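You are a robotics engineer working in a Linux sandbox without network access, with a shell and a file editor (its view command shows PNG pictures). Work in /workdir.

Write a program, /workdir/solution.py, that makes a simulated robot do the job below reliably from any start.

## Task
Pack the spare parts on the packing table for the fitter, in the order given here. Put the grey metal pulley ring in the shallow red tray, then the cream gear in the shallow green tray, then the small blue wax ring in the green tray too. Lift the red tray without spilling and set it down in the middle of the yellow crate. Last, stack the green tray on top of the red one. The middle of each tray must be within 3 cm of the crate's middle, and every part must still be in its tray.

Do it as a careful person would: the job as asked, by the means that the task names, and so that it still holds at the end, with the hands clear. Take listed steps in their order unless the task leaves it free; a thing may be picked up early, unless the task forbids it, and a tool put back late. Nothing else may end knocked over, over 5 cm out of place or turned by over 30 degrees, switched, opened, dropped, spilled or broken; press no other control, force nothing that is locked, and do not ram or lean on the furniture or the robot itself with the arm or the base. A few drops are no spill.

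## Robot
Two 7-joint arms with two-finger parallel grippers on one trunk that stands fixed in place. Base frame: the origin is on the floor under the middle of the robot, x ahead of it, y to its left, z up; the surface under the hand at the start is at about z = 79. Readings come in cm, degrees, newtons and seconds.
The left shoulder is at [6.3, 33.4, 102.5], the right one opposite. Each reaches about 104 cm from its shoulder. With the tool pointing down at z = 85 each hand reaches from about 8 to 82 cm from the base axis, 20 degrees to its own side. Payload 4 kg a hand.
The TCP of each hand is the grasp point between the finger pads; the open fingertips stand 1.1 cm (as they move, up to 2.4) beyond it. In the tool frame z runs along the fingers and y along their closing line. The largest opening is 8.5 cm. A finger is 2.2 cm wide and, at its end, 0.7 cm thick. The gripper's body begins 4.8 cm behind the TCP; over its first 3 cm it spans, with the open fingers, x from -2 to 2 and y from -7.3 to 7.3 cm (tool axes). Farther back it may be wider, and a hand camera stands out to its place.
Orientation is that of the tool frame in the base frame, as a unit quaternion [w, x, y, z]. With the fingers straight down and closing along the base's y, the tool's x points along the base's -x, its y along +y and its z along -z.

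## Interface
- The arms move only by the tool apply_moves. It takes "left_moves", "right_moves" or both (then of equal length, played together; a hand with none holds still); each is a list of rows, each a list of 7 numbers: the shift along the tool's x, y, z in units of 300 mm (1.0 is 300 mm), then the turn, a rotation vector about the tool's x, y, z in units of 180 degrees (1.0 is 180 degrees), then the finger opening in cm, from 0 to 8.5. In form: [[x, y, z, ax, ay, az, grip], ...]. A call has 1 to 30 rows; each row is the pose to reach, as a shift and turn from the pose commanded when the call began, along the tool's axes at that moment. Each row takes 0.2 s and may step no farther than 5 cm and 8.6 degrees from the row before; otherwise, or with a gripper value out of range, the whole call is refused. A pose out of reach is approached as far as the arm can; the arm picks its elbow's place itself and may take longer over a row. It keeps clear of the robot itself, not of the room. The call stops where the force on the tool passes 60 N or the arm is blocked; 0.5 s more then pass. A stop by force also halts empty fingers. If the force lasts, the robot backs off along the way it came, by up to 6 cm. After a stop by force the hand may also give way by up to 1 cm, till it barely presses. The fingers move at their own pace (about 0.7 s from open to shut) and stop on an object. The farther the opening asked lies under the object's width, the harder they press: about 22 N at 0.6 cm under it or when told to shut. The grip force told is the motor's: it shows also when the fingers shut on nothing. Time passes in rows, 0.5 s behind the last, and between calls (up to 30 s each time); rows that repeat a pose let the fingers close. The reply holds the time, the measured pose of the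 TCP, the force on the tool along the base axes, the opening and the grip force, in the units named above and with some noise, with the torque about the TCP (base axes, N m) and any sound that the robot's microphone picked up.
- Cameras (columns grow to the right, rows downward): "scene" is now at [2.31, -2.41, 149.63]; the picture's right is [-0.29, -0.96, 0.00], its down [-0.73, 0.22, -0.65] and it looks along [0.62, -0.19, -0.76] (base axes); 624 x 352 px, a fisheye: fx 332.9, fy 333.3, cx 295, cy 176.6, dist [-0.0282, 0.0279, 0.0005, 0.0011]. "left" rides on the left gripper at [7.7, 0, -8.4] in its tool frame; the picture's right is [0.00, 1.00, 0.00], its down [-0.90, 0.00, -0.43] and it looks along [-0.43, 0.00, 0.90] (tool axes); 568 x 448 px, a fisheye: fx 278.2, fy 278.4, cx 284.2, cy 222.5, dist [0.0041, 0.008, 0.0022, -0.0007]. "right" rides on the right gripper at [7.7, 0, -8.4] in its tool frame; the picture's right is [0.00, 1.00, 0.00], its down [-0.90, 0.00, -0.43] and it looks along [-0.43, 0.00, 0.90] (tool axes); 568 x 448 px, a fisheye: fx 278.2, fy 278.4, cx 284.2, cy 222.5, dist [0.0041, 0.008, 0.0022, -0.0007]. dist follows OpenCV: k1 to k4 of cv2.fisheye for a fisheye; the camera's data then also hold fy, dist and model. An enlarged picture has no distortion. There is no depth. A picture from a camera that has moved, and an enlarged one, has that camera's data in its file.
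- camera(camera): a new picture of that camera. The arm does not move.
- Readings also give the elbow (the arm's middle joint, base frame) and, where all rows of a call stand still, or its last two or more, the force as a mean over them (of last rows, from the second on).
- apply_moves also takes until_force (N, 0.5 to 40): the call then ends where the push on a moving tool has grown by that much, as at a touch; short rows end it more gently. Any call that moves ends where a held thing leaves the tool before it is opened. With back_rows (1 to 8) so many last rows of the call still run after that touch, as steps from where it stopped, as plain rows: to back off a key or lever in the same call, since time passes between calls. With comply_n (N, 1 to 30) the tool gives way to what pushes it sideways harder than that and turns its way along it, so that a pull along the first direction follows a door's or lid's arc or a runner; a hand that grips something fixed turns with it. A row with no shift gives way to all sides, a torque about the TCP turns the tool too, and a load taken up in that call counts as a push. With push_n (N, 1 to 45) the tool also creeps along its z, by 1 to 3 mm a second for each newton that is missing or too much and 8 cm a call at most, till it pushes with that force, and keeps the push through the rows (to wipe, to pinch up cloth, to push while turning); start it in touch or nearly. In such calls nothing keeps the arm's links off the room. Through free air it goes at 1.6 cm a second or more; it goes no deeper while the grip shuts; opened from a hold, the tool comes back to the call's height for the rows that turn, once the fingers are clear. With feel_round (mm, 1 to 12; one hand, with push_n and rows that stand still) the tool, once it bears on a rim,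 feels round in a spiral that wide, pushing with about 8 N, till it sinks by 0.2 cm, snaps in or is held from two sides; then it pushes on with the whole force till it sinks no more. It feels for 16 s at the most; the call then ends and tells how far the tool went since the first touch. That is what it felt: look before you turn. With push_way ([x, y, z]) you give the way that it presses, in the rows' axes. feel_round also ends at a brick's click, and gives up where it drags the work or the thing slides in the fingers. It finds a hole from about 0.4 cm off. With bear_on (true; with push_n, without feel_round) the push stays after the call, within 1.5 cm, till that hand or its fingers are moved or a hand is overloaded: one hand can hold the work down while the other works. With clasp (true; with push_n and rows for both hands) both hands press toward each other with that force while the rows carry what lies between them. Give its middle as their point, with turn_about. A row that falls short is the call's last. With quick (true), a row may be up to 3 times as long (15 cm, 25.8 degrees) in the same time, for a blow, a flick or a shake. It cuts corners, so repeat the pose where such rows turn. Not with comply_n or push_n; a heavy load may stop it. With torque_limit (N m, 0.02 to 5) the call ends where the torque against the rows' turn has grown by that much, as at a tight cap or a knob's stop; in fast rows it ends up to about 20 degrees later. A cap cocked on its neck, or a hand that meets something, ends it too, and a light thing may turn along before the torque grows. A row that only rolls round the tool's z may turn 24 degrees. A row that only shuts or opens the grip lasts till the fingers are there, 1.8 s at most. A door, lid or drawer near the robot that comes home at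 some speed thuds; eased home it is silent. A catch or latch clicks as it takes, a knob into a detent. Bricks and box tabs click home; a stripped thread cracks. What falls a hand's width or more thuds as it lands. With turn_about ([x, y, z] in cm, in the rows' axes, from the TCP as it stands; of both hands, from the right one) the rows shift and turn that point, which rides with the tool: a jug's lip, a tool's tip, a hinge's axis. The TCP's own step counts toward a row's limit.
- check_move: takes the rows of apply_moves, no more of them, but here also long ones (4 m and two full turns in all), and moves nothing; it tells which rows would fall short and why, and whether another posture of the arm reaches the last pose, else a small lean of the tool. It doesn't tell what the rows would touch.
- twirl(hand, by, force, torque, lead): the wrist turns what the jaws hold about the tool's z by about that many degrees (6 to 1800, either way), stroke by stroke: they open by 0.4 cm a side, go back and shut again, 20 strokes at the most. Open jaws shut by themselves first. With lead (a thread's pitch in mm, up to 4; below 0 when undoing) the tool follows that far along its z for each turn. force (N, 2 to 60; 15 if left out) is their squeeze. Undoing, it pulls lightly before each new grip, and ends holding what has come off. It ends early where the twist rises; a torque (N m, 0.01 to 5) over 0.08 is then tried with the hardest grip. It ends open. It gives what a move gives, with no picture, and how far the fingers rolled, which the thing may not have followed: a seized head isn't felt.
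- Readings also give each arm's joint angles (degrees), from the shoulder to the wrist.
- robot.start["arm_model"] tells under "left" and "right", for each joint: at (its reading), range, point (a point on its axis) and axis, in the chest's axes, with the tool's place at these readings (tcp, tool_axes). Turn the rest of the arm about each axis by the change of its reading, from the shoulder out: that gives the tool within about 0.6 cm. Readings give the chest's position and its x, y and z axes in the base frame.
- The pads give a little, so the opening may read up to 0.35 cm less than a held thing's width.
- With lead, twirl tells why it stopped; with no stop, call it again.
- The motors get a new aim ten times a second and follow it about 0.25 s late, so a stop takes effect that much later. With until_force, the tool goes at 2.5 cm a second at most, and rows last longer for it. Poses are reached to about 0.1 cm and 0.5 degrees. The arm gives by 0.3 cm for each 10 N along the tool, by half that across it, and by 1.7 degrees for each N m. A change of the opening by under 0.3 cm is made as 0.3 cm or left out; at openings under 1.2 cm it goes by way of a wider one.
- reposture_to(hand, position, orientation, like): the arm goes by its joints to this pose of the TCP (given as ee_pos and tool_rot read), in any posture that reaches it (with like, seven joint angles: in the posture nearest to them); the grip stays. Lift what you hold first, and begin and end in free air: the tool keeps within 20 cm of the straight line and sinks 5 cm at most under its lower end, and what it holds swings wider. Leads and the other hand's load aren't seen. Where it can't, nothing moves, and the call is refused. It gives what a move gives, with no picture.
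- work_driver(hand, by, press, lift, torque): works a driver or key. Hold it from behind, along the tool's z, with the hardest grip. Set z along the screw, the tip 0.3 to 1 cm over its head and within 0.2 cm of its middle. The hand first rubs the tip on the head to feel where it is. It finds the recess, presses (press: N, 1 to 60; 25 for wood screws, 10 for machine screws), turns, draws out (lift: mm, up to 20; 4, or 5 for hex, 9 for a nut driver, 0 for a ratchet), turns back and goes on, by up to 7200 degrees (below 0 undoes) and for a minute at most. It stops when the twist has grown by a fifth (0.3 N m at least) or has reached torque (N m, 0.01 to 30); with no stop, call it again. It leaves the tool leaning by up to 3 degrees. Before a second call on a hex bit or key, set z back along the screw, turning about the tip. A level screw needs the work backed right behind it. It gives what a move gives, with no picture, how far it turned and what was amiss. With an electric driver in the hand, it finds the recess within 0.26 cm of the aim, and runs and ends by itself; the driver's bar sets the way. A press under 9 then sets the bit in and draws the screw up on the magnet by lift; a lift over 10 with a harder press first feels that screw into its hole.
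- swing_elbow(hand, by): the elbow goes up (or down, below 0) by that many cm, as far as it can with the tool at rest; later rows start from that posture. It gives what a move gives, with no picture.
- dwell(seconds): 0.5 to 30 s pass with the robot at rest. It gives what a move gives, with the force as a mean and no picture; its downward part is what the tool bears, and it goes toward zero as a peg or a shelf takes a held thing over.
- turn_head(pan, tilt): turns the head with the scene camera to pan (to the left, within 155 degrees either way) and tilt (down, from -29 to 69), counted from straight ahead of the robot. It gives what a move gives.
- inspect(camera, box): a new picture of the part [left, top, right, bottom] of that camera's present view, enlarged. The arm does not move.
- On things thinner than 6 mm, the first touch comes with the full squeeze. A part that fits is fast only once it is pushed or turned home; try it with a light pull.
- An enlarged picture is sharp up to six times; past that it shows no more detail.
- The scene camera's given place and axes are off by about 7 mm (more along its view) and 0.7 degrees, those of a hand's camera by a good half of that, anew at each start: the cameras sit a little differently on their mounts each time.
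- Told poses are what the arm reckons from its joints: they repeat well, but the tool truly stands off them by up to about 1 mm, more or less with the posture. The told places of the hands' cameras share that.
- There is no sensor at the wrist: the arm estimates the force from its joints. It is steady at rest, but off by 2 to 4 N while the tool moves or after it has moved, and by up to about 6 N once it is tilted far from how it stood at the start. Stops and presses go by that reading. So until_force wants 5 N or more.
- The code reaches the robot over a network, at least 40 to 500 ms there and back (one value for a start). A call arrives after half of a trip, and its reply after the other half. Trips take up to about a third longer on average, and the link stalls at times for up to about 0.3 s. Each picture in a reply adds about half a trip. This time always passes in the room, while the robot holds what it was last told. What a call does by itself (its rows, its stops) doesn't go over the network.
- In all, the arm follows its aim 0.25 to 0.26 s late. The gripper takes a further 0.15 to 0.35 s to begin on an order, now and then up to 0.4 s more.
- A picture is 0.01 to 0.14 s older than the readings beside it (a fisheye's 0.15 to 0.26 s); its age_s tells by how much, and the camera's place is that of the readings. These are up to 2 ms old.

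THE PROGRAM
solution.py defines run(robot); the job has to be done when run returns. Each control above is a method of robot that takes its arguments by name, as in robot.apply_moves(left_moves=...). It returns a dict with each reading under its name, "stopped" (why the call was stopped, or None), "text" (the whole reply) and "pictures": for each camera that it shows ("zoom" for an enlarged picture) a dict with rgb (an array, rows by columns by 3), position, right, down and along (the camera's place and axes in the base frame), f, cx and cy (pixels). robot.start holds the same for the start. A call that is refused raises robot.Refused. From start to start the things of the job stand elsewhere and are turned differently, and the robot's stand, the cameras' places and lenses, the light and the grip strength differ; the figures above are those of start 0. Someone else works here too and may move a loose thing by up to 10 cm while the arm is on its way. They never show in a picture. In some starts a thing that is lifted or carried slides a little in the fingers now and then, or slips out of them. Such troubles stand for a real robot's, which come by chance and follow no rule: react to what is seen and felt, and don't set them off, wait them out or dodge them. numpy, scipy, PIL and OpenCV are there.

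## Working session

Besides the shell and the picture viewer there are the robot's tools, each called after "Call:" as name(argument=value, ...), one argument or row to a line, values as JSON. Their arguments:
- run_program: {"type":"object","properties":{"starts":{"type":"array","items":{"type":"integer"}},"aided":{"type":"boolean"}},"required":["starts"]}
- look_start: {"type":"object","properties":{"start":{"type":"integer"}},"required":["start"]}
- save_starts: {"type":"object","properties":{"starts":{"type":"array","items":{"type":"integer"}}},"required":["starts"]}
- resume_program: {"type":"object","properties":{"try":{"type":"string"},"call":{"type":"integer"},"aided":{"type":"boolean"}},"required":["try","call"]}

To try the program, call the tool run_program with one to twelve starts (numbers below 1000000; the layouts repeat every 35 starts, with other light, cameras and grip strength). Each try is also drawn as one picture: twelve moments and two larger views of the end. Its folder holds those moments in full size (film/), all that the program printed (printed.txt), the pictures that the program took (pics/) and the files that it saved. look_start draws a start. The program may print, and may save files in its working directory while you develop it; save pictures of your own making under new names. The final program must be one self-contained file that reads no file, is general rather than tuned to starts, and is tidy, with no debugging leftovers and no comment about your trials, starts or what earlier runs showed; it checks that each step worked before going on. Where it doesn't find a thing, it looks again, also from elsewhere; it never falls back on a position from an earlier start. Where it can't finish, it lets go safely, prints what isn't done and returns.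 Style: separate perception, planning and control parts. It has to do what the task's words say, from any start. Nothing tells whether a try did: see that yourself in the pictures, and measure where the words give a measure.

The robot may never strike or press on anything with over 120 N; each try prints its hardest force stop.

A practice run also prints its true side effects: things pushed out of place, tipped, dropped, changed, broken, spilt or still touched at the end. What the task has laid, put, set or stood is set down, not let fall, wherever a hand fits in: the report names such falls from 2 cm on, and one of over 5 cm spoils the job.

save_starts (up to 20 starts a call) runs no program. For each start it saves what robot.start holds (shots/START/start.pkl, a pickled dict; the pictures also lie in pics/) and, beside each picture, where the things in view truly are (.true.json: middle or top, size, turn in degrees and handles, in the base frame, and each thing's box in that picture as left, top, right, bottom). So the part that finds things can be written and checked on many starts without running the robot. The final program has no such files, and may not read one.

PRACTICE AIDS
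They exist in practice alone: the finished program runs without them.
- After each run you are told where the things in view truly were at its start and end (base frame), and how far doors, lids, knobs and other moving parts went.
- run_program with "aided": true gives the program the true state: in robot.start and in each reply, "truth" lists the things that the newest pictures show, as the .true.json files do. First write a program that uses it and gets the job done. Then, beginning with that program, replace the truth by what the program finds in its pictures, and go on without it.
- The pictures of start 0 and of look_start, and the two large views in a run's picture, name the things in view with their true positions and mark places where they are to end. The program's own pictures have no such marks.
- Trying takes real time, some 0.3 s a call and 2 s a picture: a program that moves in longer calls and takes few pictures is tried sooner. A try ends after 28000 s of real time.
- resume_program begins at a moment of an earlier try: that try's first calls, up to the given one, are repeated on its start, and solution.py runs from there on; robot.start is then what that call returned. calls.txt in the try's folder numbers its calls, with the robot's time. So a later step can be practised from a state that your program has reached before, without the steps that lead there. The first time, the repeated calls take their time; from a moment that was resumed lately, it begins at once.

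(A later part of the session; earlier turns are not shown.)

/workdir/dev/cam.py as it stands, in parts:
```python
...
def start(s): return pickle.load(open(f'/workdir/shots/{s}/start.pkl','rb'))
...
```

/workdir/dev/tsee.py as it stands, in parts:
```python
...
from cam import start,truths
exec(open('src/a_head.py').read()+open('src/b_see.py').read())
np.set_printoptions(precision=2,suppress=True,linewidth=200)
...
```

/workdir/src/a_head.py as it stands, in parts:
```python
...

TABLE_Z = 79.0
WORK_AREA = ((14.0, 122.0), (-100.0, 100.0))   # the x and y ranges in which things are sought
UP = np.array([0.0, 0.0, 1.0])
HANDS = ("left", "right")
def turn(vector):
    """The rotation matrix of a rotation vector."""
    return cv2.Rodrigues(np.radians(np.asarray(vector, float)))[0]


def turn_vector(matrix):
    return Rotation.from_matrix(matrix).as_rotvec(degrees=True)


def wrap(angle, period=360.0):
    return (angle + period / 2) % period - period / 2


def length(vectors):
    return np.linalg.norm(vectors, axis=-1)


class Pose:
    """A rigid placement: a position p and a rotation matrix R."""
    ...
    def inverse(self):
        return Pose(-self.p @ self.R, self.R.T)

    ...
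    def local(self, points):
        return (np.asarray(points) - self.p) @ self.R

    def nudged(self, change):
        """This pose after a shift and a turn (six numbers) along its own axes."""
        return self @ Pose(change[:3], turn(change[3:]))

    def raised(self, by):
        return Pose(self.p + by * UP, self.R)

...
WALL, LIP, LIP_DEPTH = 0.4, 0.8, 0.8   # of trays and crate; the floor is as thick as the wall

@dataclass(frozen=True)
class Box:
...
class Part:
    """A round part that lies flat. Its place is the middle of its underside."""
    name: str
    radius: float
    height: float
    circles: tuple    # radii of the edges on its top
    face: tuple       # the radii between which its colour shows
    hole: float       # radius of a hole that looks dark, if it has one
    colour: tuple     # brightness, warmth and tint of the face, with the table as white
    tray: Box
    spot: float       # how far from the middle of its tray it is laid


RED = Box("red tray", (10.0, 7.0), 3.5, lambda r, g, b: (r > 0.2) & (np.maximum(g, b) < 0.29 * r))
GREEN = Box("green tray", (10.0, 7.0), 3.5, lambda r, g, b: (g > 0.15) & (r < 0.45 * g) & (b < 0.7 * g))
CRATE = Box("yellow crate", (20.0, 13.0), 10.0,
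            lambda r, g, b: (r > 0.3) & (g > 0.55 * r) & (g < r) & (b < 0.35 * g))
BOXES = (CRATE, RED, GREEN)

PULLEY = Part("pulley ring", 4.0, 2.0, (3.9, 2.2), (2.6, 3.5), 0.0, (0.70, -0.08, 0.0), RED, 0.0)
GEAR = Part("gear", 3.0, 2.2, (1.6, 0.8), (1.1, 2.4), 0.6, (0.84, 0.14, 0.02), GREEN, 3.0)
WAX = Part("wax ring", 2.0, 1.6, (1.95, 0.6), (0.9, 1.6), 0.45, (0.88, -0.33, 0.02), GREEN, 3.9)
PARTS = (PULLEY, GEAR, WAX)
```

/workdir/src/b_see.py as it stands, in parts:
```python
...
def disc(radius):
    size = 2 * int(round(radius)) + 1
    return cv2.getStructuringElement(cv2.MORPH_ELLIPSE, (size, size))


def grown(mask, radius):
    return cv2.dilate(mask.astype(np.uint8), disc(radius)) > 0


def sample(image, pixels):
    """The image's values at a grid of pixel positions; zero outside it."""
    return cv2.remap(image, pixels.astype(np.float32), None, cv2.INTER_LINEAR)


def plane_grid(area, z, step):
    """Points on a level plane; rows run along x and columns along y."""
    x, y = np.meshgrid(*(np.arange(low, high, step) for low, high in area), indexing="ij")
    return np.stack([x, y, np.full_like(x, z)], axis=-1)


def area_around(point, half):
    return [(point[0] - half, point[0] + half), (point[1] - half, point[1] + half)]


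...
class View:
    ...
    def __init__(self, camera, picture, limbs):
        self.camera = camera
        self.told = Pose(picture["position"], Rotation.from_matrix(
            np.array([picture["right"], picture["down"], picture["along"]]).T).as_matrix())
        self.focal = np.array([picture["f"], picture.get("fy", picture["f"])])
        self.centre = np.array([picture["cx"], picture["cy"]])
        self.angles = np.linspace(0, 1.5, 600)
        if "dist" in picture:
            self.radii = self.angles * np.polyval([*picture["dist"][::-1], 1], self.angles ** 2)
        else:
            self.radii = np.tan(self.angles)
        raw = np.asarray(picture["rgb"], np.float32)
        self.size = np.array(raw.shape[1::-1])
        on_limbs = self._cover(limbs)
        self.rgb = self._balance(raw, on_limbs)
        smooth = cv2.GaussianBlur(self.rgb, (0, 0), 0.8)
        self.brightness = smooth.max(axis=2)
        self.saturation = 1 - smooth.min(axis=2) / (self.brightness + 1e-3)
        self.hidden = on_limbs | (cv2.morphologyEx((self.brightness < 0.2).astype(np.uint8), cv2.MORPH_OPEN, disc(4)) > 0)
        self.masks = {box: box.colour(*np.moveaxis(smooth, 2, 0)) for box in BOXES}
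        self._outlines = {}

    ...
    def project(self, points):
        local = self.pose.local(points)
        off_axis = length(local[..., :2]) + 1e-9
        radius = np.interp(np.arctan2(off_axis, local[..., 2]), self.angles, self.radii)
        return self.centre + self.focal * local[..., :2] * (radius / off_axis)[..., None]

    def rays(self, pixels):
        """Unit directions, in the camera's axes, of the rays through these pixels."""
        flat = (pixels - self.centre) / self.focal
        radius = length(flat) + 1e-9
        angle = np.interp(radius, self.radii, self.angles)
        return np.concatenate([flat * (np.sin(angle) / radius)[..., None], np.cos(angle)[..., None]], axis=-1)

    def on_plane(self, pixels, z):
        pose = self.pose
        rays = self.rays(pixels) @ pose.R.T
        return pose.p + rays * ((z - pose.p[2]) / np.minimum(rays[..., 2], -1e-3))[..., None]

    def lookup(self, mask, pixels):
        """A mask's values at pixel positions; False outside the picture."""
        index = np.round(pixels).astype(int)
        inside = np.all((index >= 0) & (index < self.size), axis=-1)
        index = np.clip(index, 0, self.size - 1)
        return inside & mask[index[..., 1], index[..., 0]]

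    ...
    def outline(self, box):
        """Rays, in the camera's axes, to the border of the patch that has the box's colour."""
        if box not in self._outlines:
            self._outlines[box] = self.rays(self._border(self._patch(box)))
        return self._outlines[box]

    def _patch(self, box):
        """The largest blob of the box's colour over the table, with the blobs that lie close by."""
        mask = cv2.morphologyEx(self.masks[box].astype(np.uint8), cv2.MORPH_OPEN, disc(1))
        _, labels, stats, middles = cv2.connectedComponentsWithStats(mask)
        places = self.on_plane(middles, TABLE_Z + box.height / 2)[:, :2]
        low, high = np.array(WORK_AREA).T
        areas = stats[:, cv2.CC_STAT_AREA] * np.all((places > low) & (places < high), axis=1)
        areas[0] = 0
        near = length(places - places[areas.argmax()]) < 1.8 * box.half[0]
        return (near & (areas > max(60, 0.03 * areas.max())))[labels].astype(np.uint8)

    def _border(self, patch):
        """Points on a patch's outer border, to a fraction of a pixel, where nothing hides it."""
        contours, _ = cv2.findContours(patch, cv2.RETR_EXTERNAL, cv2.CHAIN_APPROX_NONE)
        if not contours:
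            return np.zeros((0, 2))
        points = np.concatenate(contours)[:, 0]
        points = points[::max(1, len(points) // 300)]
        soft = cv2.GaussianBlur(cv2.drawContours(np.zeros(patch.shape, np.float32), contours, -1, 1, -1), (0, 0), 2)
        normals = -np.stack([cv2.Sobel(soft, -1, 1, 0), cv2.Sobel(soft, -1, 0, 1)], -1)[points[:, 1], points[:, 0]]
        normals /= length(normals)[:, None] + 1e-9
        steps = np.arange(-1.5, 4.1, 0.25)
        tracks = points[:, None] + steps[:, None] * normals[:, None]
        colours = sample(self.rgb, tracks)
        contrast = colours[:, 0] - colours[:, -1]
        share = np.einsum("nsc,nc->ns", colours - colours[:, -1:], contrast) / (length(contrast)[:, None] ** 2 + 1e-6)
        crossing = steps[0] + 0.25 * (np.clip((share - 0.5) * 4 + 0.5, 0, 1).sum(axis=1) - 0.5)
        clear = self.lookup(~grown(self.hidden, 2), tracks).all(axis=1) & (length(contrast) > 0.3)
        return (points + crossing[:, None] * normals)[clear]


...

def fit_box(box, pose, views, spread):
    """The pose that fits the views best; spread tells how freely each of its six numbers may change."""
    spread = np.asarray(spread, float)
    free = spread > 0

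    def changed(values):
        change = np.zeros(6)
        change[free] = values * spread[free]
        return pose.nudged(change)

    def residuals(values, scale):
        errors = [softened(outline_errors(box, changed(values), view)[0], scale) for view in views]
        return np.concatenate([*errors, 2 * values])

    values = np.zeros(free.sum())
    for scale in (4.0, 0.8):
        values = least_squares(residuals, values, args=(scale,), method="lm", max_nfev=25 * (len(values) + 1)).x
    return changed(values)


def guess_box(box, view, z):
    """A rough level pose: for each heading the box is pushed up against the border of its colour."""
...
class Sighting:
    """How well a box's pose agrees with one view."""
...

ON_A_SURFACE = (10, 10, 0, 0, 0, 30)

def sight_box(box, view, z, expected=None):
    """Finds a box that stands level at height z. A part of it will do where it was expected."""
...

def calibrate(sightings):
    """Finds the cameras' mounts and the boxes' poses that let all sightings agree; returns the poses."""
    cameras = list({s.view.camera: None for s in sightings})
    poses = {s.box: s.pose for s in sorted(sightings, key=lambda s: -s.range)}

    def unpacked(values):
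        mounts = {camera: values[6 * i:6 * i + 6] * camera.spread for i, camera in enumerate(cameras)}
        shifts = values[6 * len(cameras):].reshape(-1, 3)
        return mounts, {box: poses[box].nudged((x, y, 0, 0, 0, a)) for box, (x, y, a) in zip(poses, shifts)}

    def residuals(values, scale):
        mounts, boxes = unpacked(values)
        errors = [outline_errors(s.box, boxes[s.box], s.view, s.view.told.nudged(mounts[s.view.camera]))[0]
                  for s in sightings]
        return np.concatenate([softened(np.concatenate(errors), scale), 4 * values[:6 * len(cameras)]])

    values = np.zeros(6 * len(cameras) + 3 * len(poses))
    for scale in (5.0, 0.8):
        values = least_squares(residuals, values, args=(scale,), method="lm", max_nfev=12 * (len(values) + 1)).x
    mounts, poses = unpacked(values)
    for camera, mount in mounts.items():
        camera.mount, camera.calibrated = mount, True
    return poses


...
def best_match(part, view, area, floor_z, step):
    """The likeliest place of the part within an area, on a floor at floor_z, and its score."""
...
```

View /workdir/dev/g.png

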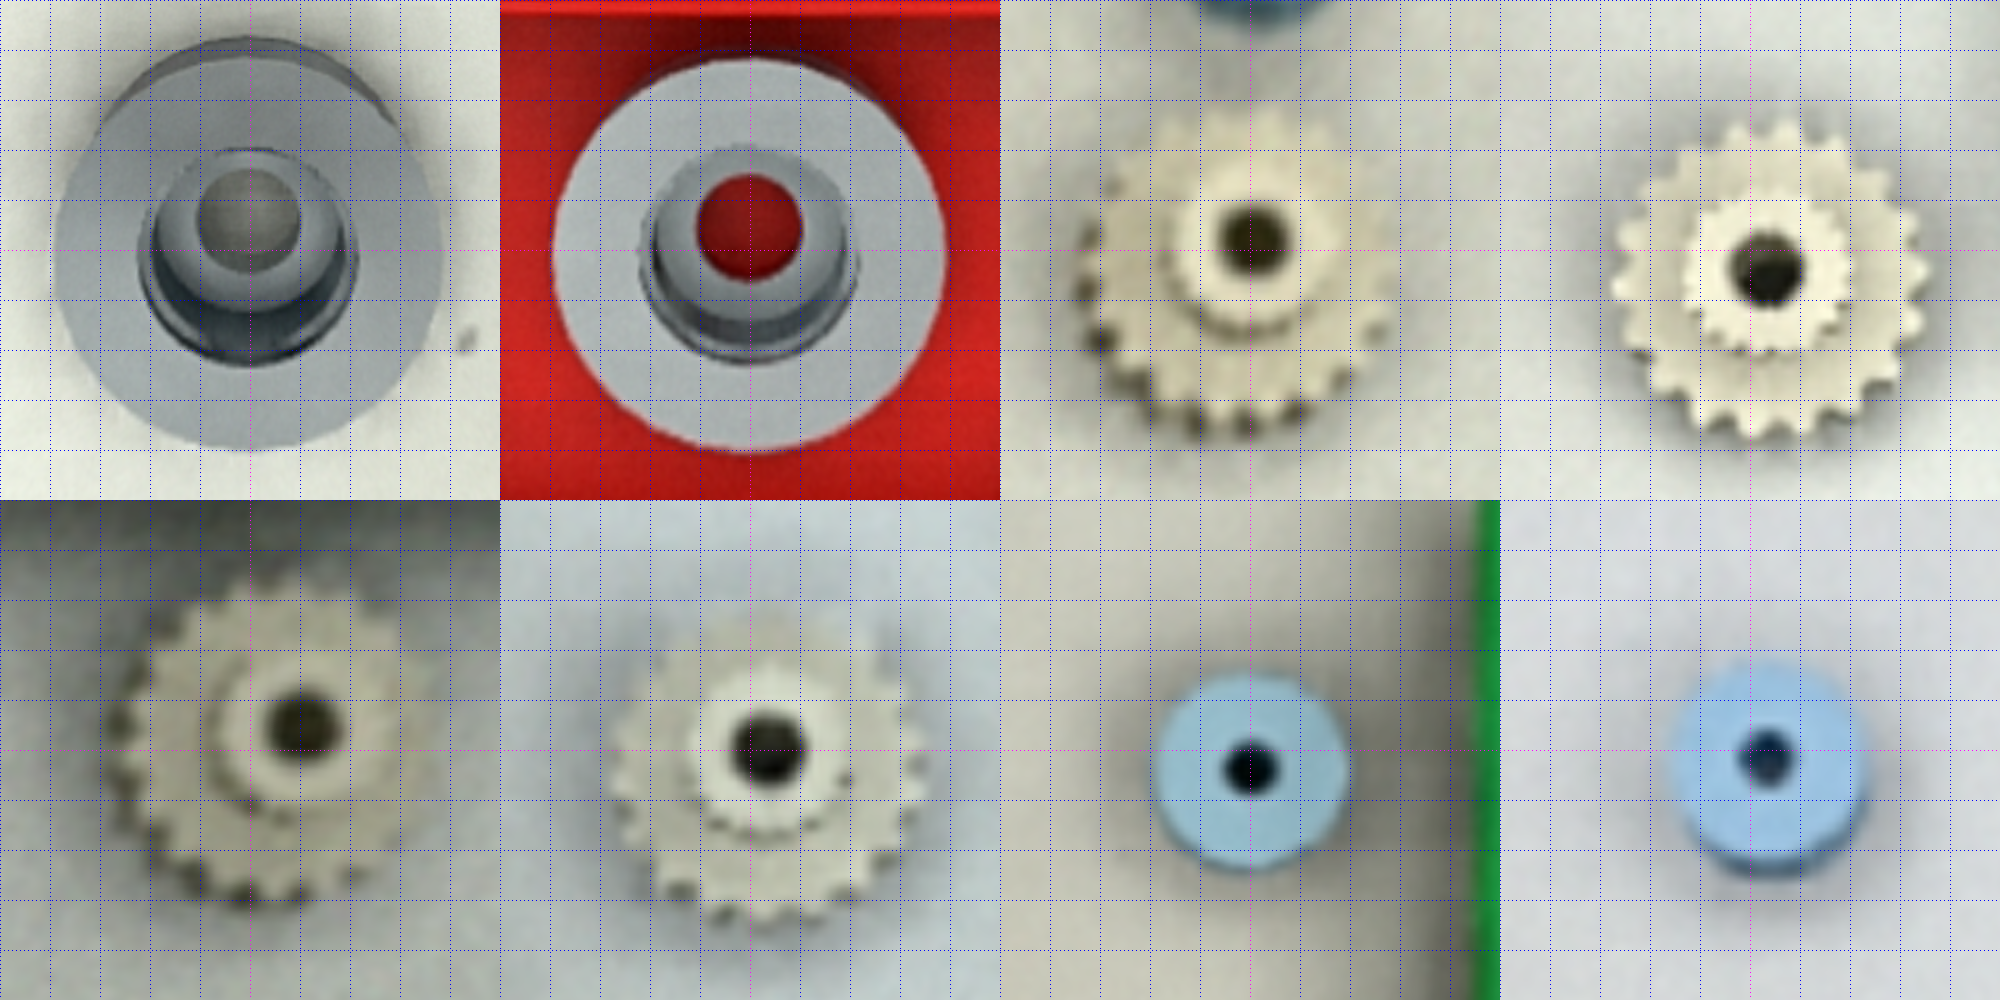

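```bash
cd /workdir && python3 - <<'EOF'
import re
s=open('src/b_see.py').read()

# border points next to a box that may be in front are not trusted
s=s.replace('''            self._outlines[box] = self.rays(self._border(self._patch(box)))
        return self._outlines[box]
''','''            in_front = [self.patches[other] for other in BOXES[BOXES.index(box) + 1:]]
            self._outlines[box] = self.rays(self._border(self.patches[box], np.any([self.hidden, *in_front], axis=0)))
        return self._outlines[box]
''')
s=s.replace('''        self.masks = {box: box.colour(*np.moveaxis(smooth, 2, 0)) for box in BOXES}
''','''        self.patches = {box: self._patch(box, box.colour(*np.moveaxis(smooth, 2, 0))) for box in BOXES}
''')
s=s.replace('''    def _patch(self, box):
        """The largest blob of the box's colour over the table, with the blobs that lie close by."""
        mask = cv2.morphologyEx(self.masks[box].astype(np.uint8), cv2.MORPH_OPEN, disc(1))
        _, labels, stats, middles = cv2.connectedComponentsWithStats(mask)
''','''    def _patch(self, box, mask):
        """The largest blob of the box's colour over the table, with the blobs that lie close by."""
        _, labels, stats, middles = cv2.connectedComponentsWithStats(cleaned(mask, 1).astype(np.uint8))
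''')
s=s.replace("(areas > max(60, 0.03 * areas.max())))[labels].astype(np.uint8)","(areas > max(60, 0.03 * areas.max())))[labels]")
s=s.replace("def _border(self, patch):","def _border(self, patch, hidden):")
s=s.replace("cv2.findContours(patch, ","cv2.findContours(patch.astype(np.uint8), ")
s=s.replace("~grown(self.hidden, 2), tracks","~grown(hidden, 2), tracks")
s=s.replace("on_limbs | (cv2.morphologyEx((self.brightness < 0.2).astype(np.uint8), cv2.MORPH_OPEN, disc(4)) > 0)","on_limbs | cleaned(self.brightness < 0.2, 4)")
s=s.replace('''def sample(image''','''def cleaned(mask, radius):
    """The mask without its specks and thin lines."""
    return cv2.morphologyEx(mask.astype(np.uint8), cv2.MORPH_OPEN, disc(radius)) > 0


def sample(image''')
s=s.replace('''def fit_box(box, pose, views, spread):
    """The pose that fits the views best; spread tells how freely each of its six numbers may change."""
    spread = np.asarray(spread, float)
    free = spread > 0

    def changed(values):
        change = np.zeros(6)
        change[free] = values * spread[free]
        return pose.nudged(change)
''','''def fit_box(box, pose, views, spread, pivot=None):
    """The pose that fits the views best; spread tells how freely it may shift and turn about the pivot."""
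    spread = np.asarray(spread, float)
    free = spread > 0
    pivot = pivot or pose
    offset = pivot.inverse() @ pose

    def changed(values):
        change = np.zeros(6)
        change[free] = values * spread[free]
        return pivot.nudged(change) @ offset
''')
a=s.index("ON_A_SURFACE = "); b=s.index("def calibrate(")
s=s[:a]+'''def sight_box(box, view, floor, expected=None):
    """Finds a box; floor tells its height at a place. A part of it will do where it was expected."""
    if len(view.outline(box)) < 30:
        return None
    rise = 0 if view.camera.calibrated else 1

    def standing(pose, shift, twist):
        level = Pose.level(*pose.p[:2], floor(pose.p), pose.heading)
        return Sighting(box, fit_box(box, level, [view], (shift, shift, rise, 0, 0, twist)), view)

    guess = guess_box(box, view, TABLE_Z)
    guess = guess_box(box, view, floor(guess.p))
    fresh = standing(guess, 10, 30)
    if expected is not None:
        followed = standing(expected, 1, 3)
        if followed.pinned and followed.score > fresh.score - 0.1 and length(followed.pose.p - expected.p) < 3:
            fresh = followed
        elif not fresh.certain:
            return None
    elif not fresh.certain:
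        return None
    return fresh


'''+s[b:]
s=s.replace('''    poses = {s.box: s.pose for s in sorted(sightings, key=lambda s: -s.range)}
''','''    poses = {s.box: Pose.level(*s.pose.p[:2], TABLE_Z, s.pose.heading) for s in sorted(sightings, key=lambda s: -s.range)}
''')
open('src/b_see.py','w').write(s)
EOF
cat > src/c_world.py <<'EOF'


# ---- what is known about the table ----

def rim_gap(box, pose, points):
    """How far points lie outside the middle line of a box's rim, seen from above; negative inside."""
    over = np.abs(pose.local(points)[..., :2]) - box.half - (LIP - WALL) / 2
    return length(np.maximum(over, 0)) + np.minimum(over.max(axis=-1), 0)


class World:
    """The poses of the job's things, and the space that other objects take up."""

    def __init__(self):
        self.poses = {}
        self._cells = np.concatenate([plane_grid(WORK_AREA, TABLE_Z + z, 2.0).reshape(-1, 3) for z in range(1, 12, 2)])
        self._coloured = np.zeros(len(self._cells), bool)
        self._empty = np.zeros(len(self._cells), bool)
        self._clutter = None

    def boxes_under(self, thing, point):
        """The boxes that would bear the thing at this point."""
        lower = BOXES if thing in PARTS else BOXES[:BOXES.index(thing)]
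        return [box for box in lower if box in self.poses and rim_gap(box, self.poses[box], point) < 0]

    def floor(self, thing, point):
        """The height at which the thing would rest at this point."""
        return max([TABLE_Z] + [self.poses[box].p[2] + seat(thing, box) for box in self.boxes_under(thing, point)])

    def rests_in(self, thing, box):
        return (thing in self.poses and box in self.boxes_under(thing, self.poses[thing].p)
                and self.poses[thing].p[2] > self.poses[box].p[2] + WALL / 2)

    def contents(self, thing):
        return [other for other in self.poses if self.rests_in(other, thing)]

    def update(self, thing, pose):
        """Notes a thing's pose. What rests in it goes along if it has really moved."""
        old = self.poses.get(thing)
        if old is not None and thing in BOXES:
            pose = pose.nudged((0, 0, 0, 0, 0, 180 * round(wrap(old.heading - pose.heading) / 180)))
            if has_moved(old, pose):
                self.poses.update({other: pose @ old.inverse() @ self.poses[other] for other in self.contents(thing)})
        self.poses[thing] = pose

    def spot(self, thing, view):
        """Seeks a thing in a view and notes where it is; tells whether it was seen."""
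        if thing in BOXES:
            sighting = self.sight(thing, view)
            pose = sighting and sighting.pose
        else:
            pose = self._sight_part(thing, view)
        if pose is not None:
            self.update(thing, pose)
        return pose is not None

    def sight(self, box, view):
        sighting = sight_box(box, view, lambda point: self.floor(box, point), self.poses.get(box))
        return sighting if sighting and (view.camera.name == "scene" or sighting.range < 55) else None

    def _sight_part(self, part, view):
        if view.camera.name == "scene":
            place, score = best_match(part, view, WORK_AREA, TABLE_Z, 0.3)
            return Pose((*place[:2], self.floor(part, place))) if score > 0.3 else None
        eye = view.pose.p
        matches = []
        for z in {TABLE_Z, self.poses[part].p[2] if part in self.poses else TABLE_Z}:
            matches.append(best_match(part, view, area_around(eye, min(32, 1.4 * (eye[2] - z))), z, 0.2))
        place, _ = max(matches, key=lambda match: match[1])
        z = self.floor(part, place)
        place, score = best_match(part, view, area_around(place, 3), z, 0.2)
        if score < 0.42:
            return None
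        return Pose(best_match(part, view, area_around(place, 0.5), z, 0.05)[0])

    def carve(self, view):
        """Other objects show by their strong colours; where bare table shows, the space before it is empty."""
        boxes = grown(np.any(list(view.patches.values()), axis=0), 3)
        coloured = cleaned((view.saturation > 0.58) & (view.brightness > 0.3) & ~boxes & ~view.hidden, 2)
        bare = (view.saturation < 0.2) & (view.brightness > 0.5) & ~view.hidden
        reach = 3.0 * view.focal[0] / (view.pose.p[2] - TABLE_Z)
        near_colour = cv2.distanceTransform((~coloured).astype(np.uint8), cv2.DIST_L2, 3) < reach
        pixels = view.project(self._cells)
        over_table = view.on_plane(pixels, TABLE_Z)[:, 0] > TABLE_FRONT
        self._coloured |= view.lookup(coloured, pixels) & over_table
        self._empty |= view.lookup(bare & ~near_colour, pixels)
        self._clutter = None

    @property
    def clutter(self):
        if self._clutter is None:
            taken = self._coloured & ~self._empty
            for box in BOXES:
                if box in self.poses:
                    taken &= rim_gap(box, self.poses[box], self._cells) > 2
            self._clutter = cKDTree(self._cells[taken])
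        return self._clutter

    def clearance(self, points, moving=None):
        """The distance from each point to the nearest obstacle, but for the thing that is being moved."""
        gaps = [points[..., 0] - ROBOT_FRONT, self.clutter.query(points, distance_upper_bound=12)[0] - 1]
        exempt = [moving, *self.contents(moving)]
        for thing, pose in self.poses.items():
            if thing in exempt:
                continue
            if thing in BOXES:
                aside = np.abs(rim_gap(thing, pose, points)) - (LIP + WALL) / 2
            else:
                aside = length(points[..., :2] - pose.p[:2]) - thing.radius
            gaps.append(np.hypot(np.maximum(aside, 0), np.maximum(pose.local(points)[..., 2] - thing.height, 0)))
        return np.min(gaps, axis=0)

    def is_placed(self, thing):
        if not self.rests_in(thing, GOALS[thing]):
            return False
        if thing in PARTS:
            return True
        pose = self.poses[thing]
        return (length((pose.p - self.poses[CRATE].p)[:2]) < CENTRE_TOLERANCE and pose.tilt < 3
                and abs(pose.p[2] - self.floor(thing, pose.p)) < 0.7)

    def unplaced(self):
        return [thing for thing in GOALS if not self.is_placed(thing)]
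EOF
cat > src/d_plan.py <<'EOF'


# ======================================================================================
# Planning
# ======================================================================================

SIDE = {"left": 1, "right": -1}
WRIST_TO_TCP = 30.95
REACH = (26.5, 72.0)   # the wrist's least and greatest distance from the shoulder
ROLL_LIMIT = 145.0
WIDE_OPEN = 8.5
HOVER = 5.0            # the last look before a grasp is taken this far above it
MARGIN = 2.5           # kept from all obstacles on the way


@dataclass(frozen=True)
class Pace:
    """The longest shift and turn of one row, and the rows taken to get up to them."""
    shift: float
    turn: float
    ramp: int


BRISK, STEADY, GENTLE, CREEP = Pace(4.2, 8.0, 2), Pace(3.2, 7.0, 2), Pace(2.6, 5.5, 3), Pace(0.5, 2.0, 1)


def shoulder(hand):
    return np.array([6.0, 33.0 * SIDE[hand], 102.5])


def to_wrist(hand, tool):
    return tool.p - WRIST_TO_TCP * tool.R[:, 2] - shoulder(hand)


def bearing(vector):
    return np.degrees(np.arctan2(vector[1], vector[0]))


def roll(hand, tool):
    """About how far the arm's last joint stands from its middle, counted like a heading."""
    return wrap(tool.heading - bearing(to_wrist(hand, tool)) - 180 - 15 * SIDE[hand])


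def tool_pose(point, heading, tilt=0.0):
    """Fingers down. The camera is opposite the heading, and a tilt swings the fingers toward it."""
    return Pose(point, turn((0, 0, heading)) @ turn((0, tilt, 0)) @ np.diag([-1.0, 1.0, -1.0]))


def within_reach(hand, tool):
    """The tool's pose, shifted toward or away from the shoulder if the arm needs that."""
    wrist = to_wrist(hand, tool)
    radius = length(wrist[:2])
    near, far = (np.sqrt(max(limit ** 2 - wrist[2] ** 2, 20.0 ** 2)) for limit in REACH)
    return Pose(tool.p + np.append(wrist[:2], 0) * (np.clip(radius, near, far) / radius - 1), tool.R)


def parking_pose(hand):
    return tool_pose((28.0, 52.0 * SIDE[hand], 106.0), 180 + 45 * SIDE[hand])


def viewpoint(hand, point, height=19.0, twist=0.0):
    """A tool pose from which the hand's camera looks down on a point."""
    out = point - shoulder(hand)
    tilt = np.clip(1.4 * (length(out[:2]) - 60), 0, 35) if twist == 0 else 0.0
    return within_reach(hand, tool_pose(point, bearing(out) + 180 + twist, tilt).nudged((-2, 0, -height, 0, 0, 0)))


def calibration_poses(hand, point):
    """Views of one point from different heights and sides, with the wrist rolled differently."""
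    stations = ((70, (0, -5, 0), 21), (0, (4, 2, 0), 28), (-70, (-3, 4, 0), 21))
    return [viewpoint(hand, point + np.multiply(shift, (1, SIDE[hand], 1)), height, twist * SIDE[hand])
            for twist, shift, height in stations]


def lookouts(start):
    """Points that between them let the hands' cameras cover the table, the nearest first."""
    points = [np.array([x, y, TABLE_Z]) for x in (34, 58, 80) for y in (-52, -18, 18, 52)]
    return sorted(points, key=lambda point: length(point - start))


def fingertip(opening):
    """How far the fingertips stand beyond the TCP."""
    return np.interp(opening, (1.25, 4.0, 6.0, 8.5), (2.42, 2.24, 1.89, 1.10))


def hand_shape(opening):
    """Balls (x, y, z, radius) that fill the gripper and its camera, in the tool frame."""
    tip, pad = fingertip(opening), opening / 2
    finger = [(x, pad + 0.35, tip - back, 0.45) for x in (-0.7, 0.7) for back in (0.4, 1.5, 2.6)]
    finger += [(0, pad + 0.8, tip - 3.9, 1.1), (0, 2.2 + 0.8 * pad, tip - 5.8, 1.7), (0, 4.6 + 0.25 * pad, -7.5, 1.9)]
    body = [(0, 0, -6.8, 2.2), (0, 0, -11, 4.6), (0, 0, -16, 4.8), (0, 0, -22, 5.0)]
    camera = [(x, y, -9.5, 2.1) for x in (6.3, 8.7) for y in (-2.5, 0, 2.5)]
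    return np.array([(x, y * side, z, r) for x, y, z, r in finger for side in (-1, 1)] + body + camera)


def load_shape(thing, hold):
    """Balls that cover the underside of a held thing, in the tool frame."""
    half = thing.half if thing in BOXES else (thing.radius - 0.8,) * 2
    x, y = np.meshgrid(*(np.linspace(-h, h, int(h / 1.4) + 2) for h in half))
    points = hold.local(np.column_stack([x.ravel(), y.ravel(), np.full(x.size, 0.8)]))
    return np.column_stack([points, np.full(x.size, 0.8)])


def clearances(world, tools, shape, moving=None):
    """For each tool pose: how far the shape stays from the obstacles."""
    points = np.array([tool.place(shape[:, :3]) for tool in tools])
    return (world.clearance(points, moving) - shape[:, 3]).min(axis=1)


def leg(hand, start, goal, pace, start_roll=None):
    """Poses, one a row, that swing the wrist round the shoulder. The wrist rolls the way that has room."""
    ends = [to_wrist(hand, start), to_wrist(hand, goal)]
    swing = wrap(bearing(ends[1]) - bearing(ends[0]))
    spin = wrap(goal.heading - start.heading)
    if start_roll is not None:
        spin += 360 * round((roll(hand, goal) - start_roll + swing - spin) / 360)
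    leans = [turn((0, 0, -pose.heading)) @ pose.R for pose in (start, goal)]
    lean = turn_vector(leans[0].T @ leans[1])
    unswung = turn((0, 0, -swing)) @ ends[1]

    def at(share):
        R = turn((0, 0, start.heading + share * spin)) @ leans[0] @ turn(share * lean)
        wrist = turn((0, 0, share * swing)) @ (ends[0] + share * (unswung - ends[0]))
        return Pose(shoulder(hand) + wrist + WRIST_TO_TCP * R[:, 2], R)

    speed = 10 * length(np.diff([at(share).p for share in np.linspace(0, 1, 11)], axis=0)).max()
    rows = int(max(speed / pace.shift, np.hypot(spin, length(lean)) / pace.turn)) + 1
    return [at(share) for share in np.cumsum(np.convolve(np.ones(rows), np.ones(pace.ramp))) / (rows * pace.ramp)]


def route(world, hand, start, start_roll, goal, shape, pace, moving=None):
    """Up, across and down again, no higher than the obstacles ask for."""
    for z in np.arange(max(start.p[2], goal.p[2]), max(start.p[2], goal.p[2], TABLE_Z + 30) + 0.5):
        up, over = (within_reach(hand, pose.raised(z - pose.p[2])) for pose in (start, goal))
        across = leg(hand, up, over, pace, start_roll)
        if clearances(world, [up, *across], shape, moving).min() >= MARGIN:
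            break
    rise = leg(hand, start, up, pace) if length(up.p - start.p) > 0.3 else []
    descent = leg(hand, over, goal, pace) if length(goal.p - over.p) > 0.01 else []
    return rise + rise[-1:] + across + across[-1:] * bool(descent) + descent


@dataclass
class Grasp:
    hand: str
    thing: object
    hold: Pose       # the tool in the thing's frame
    opening: float   # before the fingers close and after they let go
    width: float     # of what is between them

    @property
    def shape(self):
        return np.concatenate([hand_shape(self.width), load_shape(self.thing, self.hold)])

    @property
    def pace(self):
        return STEADY if self.thing in PARTS else GENTLE


def symmetries(thing):
    return [Pose.level(0, 0, 0, angle) for angle in range(0, 360, 15 if thing in PARTS else 180)]


def holds(thing):
    """The ways to take a thing, but for its symmetries, as (cost, hold, opening, width)."""
    if thing in PARTS:
        width = 2 * thing.radius
        for tilt, play in itertools.product((0, 10, 20, 30, 40, -10, -20, -30), (2.2, 1.2)):
            height = 0.3 + 0.9 * np.cos(np.radians(tilt)) + 1.1 * abs(np.sin(np.radians(tilt)))
            hold = tool_pose((0, 0, height), 0, tilt).nudged((0, 0, 0.9 - fingertip(width), 0, 0, 0))
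            yield (tilt / 20) ** 2 + 2.2 - play, hold, min(WIDE_OPEN, width + play), width
    else:
        out = (LIP - WALL) / 2
        walls = ((0, (thing.half[0] + out, 0), 90), (3, (0, thing.half[1] + out), 0))
        for (cost, place, heading), flip, tilt in itertools.product(walls, (0, 180), (0, 15, -15)):
            yield cost + abs(tilt) / 5, tool_pose((*place, thing.height - 0.2), heading + flip, tilt), 3.0, WALL + LIP


def rests(world, thing):
    """The places for a thing in its goal, but for its symmetries, as (cost, pose in the goal's frame)."""
    goal = GOALS[thing]
    if thing in PARTS:
        corner = np.array(goal.half) - WALL - thing.radius - 1.3
        places = [(0, side * thing.spot, 0) for side in (-1, 1)] + [(4, *(corner * signs)) for signs in itertools.product((-1, 1), repeat=2)]
    else:
        places = [(0, 0, 0)] + [(3, 0, side * 1.4) for side in (-1, 1) if goal is CRATE]
    for cost, x, y in places:
        rest = Pose((x, y, seat(thing, goal)))
        others = [other for other in world.contents(goal) if other in PARTS and other is not thing]
        if thing in BOXES or all(length(world.poses[goal].place(rest.p) - world.poses[other].p) > thing.radius + other.radius + 0.7
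                                 for other in others):
            yield cost, rest


def headroom(world, thing, pose):
    """How far a thing must rise from this pose to be clear of the rims round it."""
    rims = [world.poses[box].p[2] + box.height for box in world.boxes_under(thing, pose.p)]
    return max([HOVER] + [rim + MARGIN + 1 - pose.p[2] for rim in rims])


def strain(hand, tool, lift):
    """How awkward a tool pose and the rise from it are for the arm; infinite if it cannot do them."""
    wrist = to_wrist(hand, tool)
    low, high, rolled = length(wrist), length(wrist + lift * UP), abs(roll(hand, tool))
    across = -SIDE[hand] * bearing(wrist)
    if low < REACH[0] or high > REACH[1] or rolled > ROLL_LIMIT or across > 85:
        return np.inf
    return (max(0, 31 - low) / 3) ** 2 + (max(0, high - 67) / 3) ** 2 + (rolled / 110) ** 4 + (max(0, across - 35) / 15) ** 2


def pose_costs(world, hand, thing, tools, opening, lift):
    costs = np.array([strain(hand, tool, lift) for tool in tools])
    usable = np.flatnonzero(np.isfinite(costs))
    if len(usable):
        room = clearances(world, [tools[i] for i in usable], hand_shape(opening), thing)
        costs[usable] += np.where(room > 0.1, 1.5 * np.maximum(0, 3 - room) ** 2, np.inf)
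    return costs


def placings(world, hand, thing, hold, opening):
    """All poses for a held thing in its goal's frame, with their costs and the wrist's rolls there."""
    goal = world.poses[GOALS[thing]]
    options = [(cost, rest @ symmetry) for cost, rest in rests(world, thing) for symmetry in symmetries(thing)]
    if not options:
        return [None], np.array([np.inf]), np.zeros(1)
    extra, poses = zip(*options)
    tools = [goal @ pose @ hold for pose in poses]
    costs = pose_costs(world, hand, thing, tools, opening, headroom(world, thing, goal @ poses[0])) + extra
    return poses, costs, np.array([roll(hand, tool) for tool in tools])


def plan_grasp(world, thing, failed):
    """The best grasp with which the thing can be both taken and put down, unlike those that have failed."""
    pose = world.poses[thing]
    lift = headroom(world, thing, pose) if thing in PARTS else CRATE.height + MARGIN
    best = (np.inf, None)
    for hand, (cost, hold, opening, width) in itertools.product(HANDS, holds(thing)):
        if cost >= best[0]:
            continue
        options = [symmetry @ hold for symmetry in symmetries(thing)]
        tools = [pose @ option for option in options]
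        costs = cost + pose_costs(world, hand, thing, tools, opening, lift)
        for other in failed:
            costs += [6 * np.exp(-(length(tool.p - other.p) / 4) ** 2 - (wrap(tool.heading - other.heading, 180) / 30) ** 2)
                      for tool in tools]
        if costs.min() >= best[0]:
            continue
        _, place_costs, place_rolls = placings(world, hand, thing, hold, opening)
        rolls = np.array([roll(hand, tool) for tool in tools])
        costs += (place_costs + np.abs(place_rolls - rolls[:, None]) / 150).min(axis=1) + np.abs(rolls) / 200
        if costs.min() < best[0]:
            best = costs.min(), Grasp(hand, thing, options[costs.argmin()], opening, width)
    return best[1]


def plan_rest(world, grasp, present_roll):
    """The best pose for the held thing in its goal's frame."""
    poses, costs, rolls = placings(world, grasp.hand, grasp.thing, grasp.hold, grasp.opening)
    costs = costs + np.abs(rolls - present_roll) / 150
    return poses[costs.argmin()] if np.isfinite(costs.min()) else None
EOF
python3 - <<'EOF'
s=open('/workdir/src/a_head.py').read()
s=s.replace('''TABLE_Z = 79.0
''','''TABLE_Z = 79.0
TABLE_FRONT, ROBOT_FRONT = 28.0, 14.0          # the table surely begins by this x; the robot ends at that one
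''')
s=s.replace("    tray: Box\n","")
s=s.replace("0.0), RED, 0.0)","0.0), 0.0)").replace("GREEN, 3.0)","3.0)").replace("GREEN, 3.9)","3.9)")
s=s.replace('Part("pulley ring", 4.0,','Part("pulley ring", 3.95,').replace('Part("gear", 3.0,','Part("gear", 3.1,')
s=s.replace("@dataclass(frozen=True)","@dataclass(frozen=True, eq=False)")
s+='''
GOALS = {PULLEY: RED, GEAR: GREEN, WAX: GREEN, RED: CRATE, GREEN: RED}   # in the order of the job
CENTRE_TOLERANCE = 2.4   # for a tray's middle in the crate, less than allowed by what a camera may err


def seat(thing, box):
    """How high above a box's underside a thing rests: on its floor or, if too large, on its rim."""
    return box.height if thing in BOXES and thing.half >= box.half else WALL


def has_moved(old, new):
    return length(new.p - old.p) > 1.5 or length(turn_vector(old.R.T @ new.R)) > 6
'''
open('/workdir/src/a_head.py','w').write(s)
EOF
```

```text
(no output)
```

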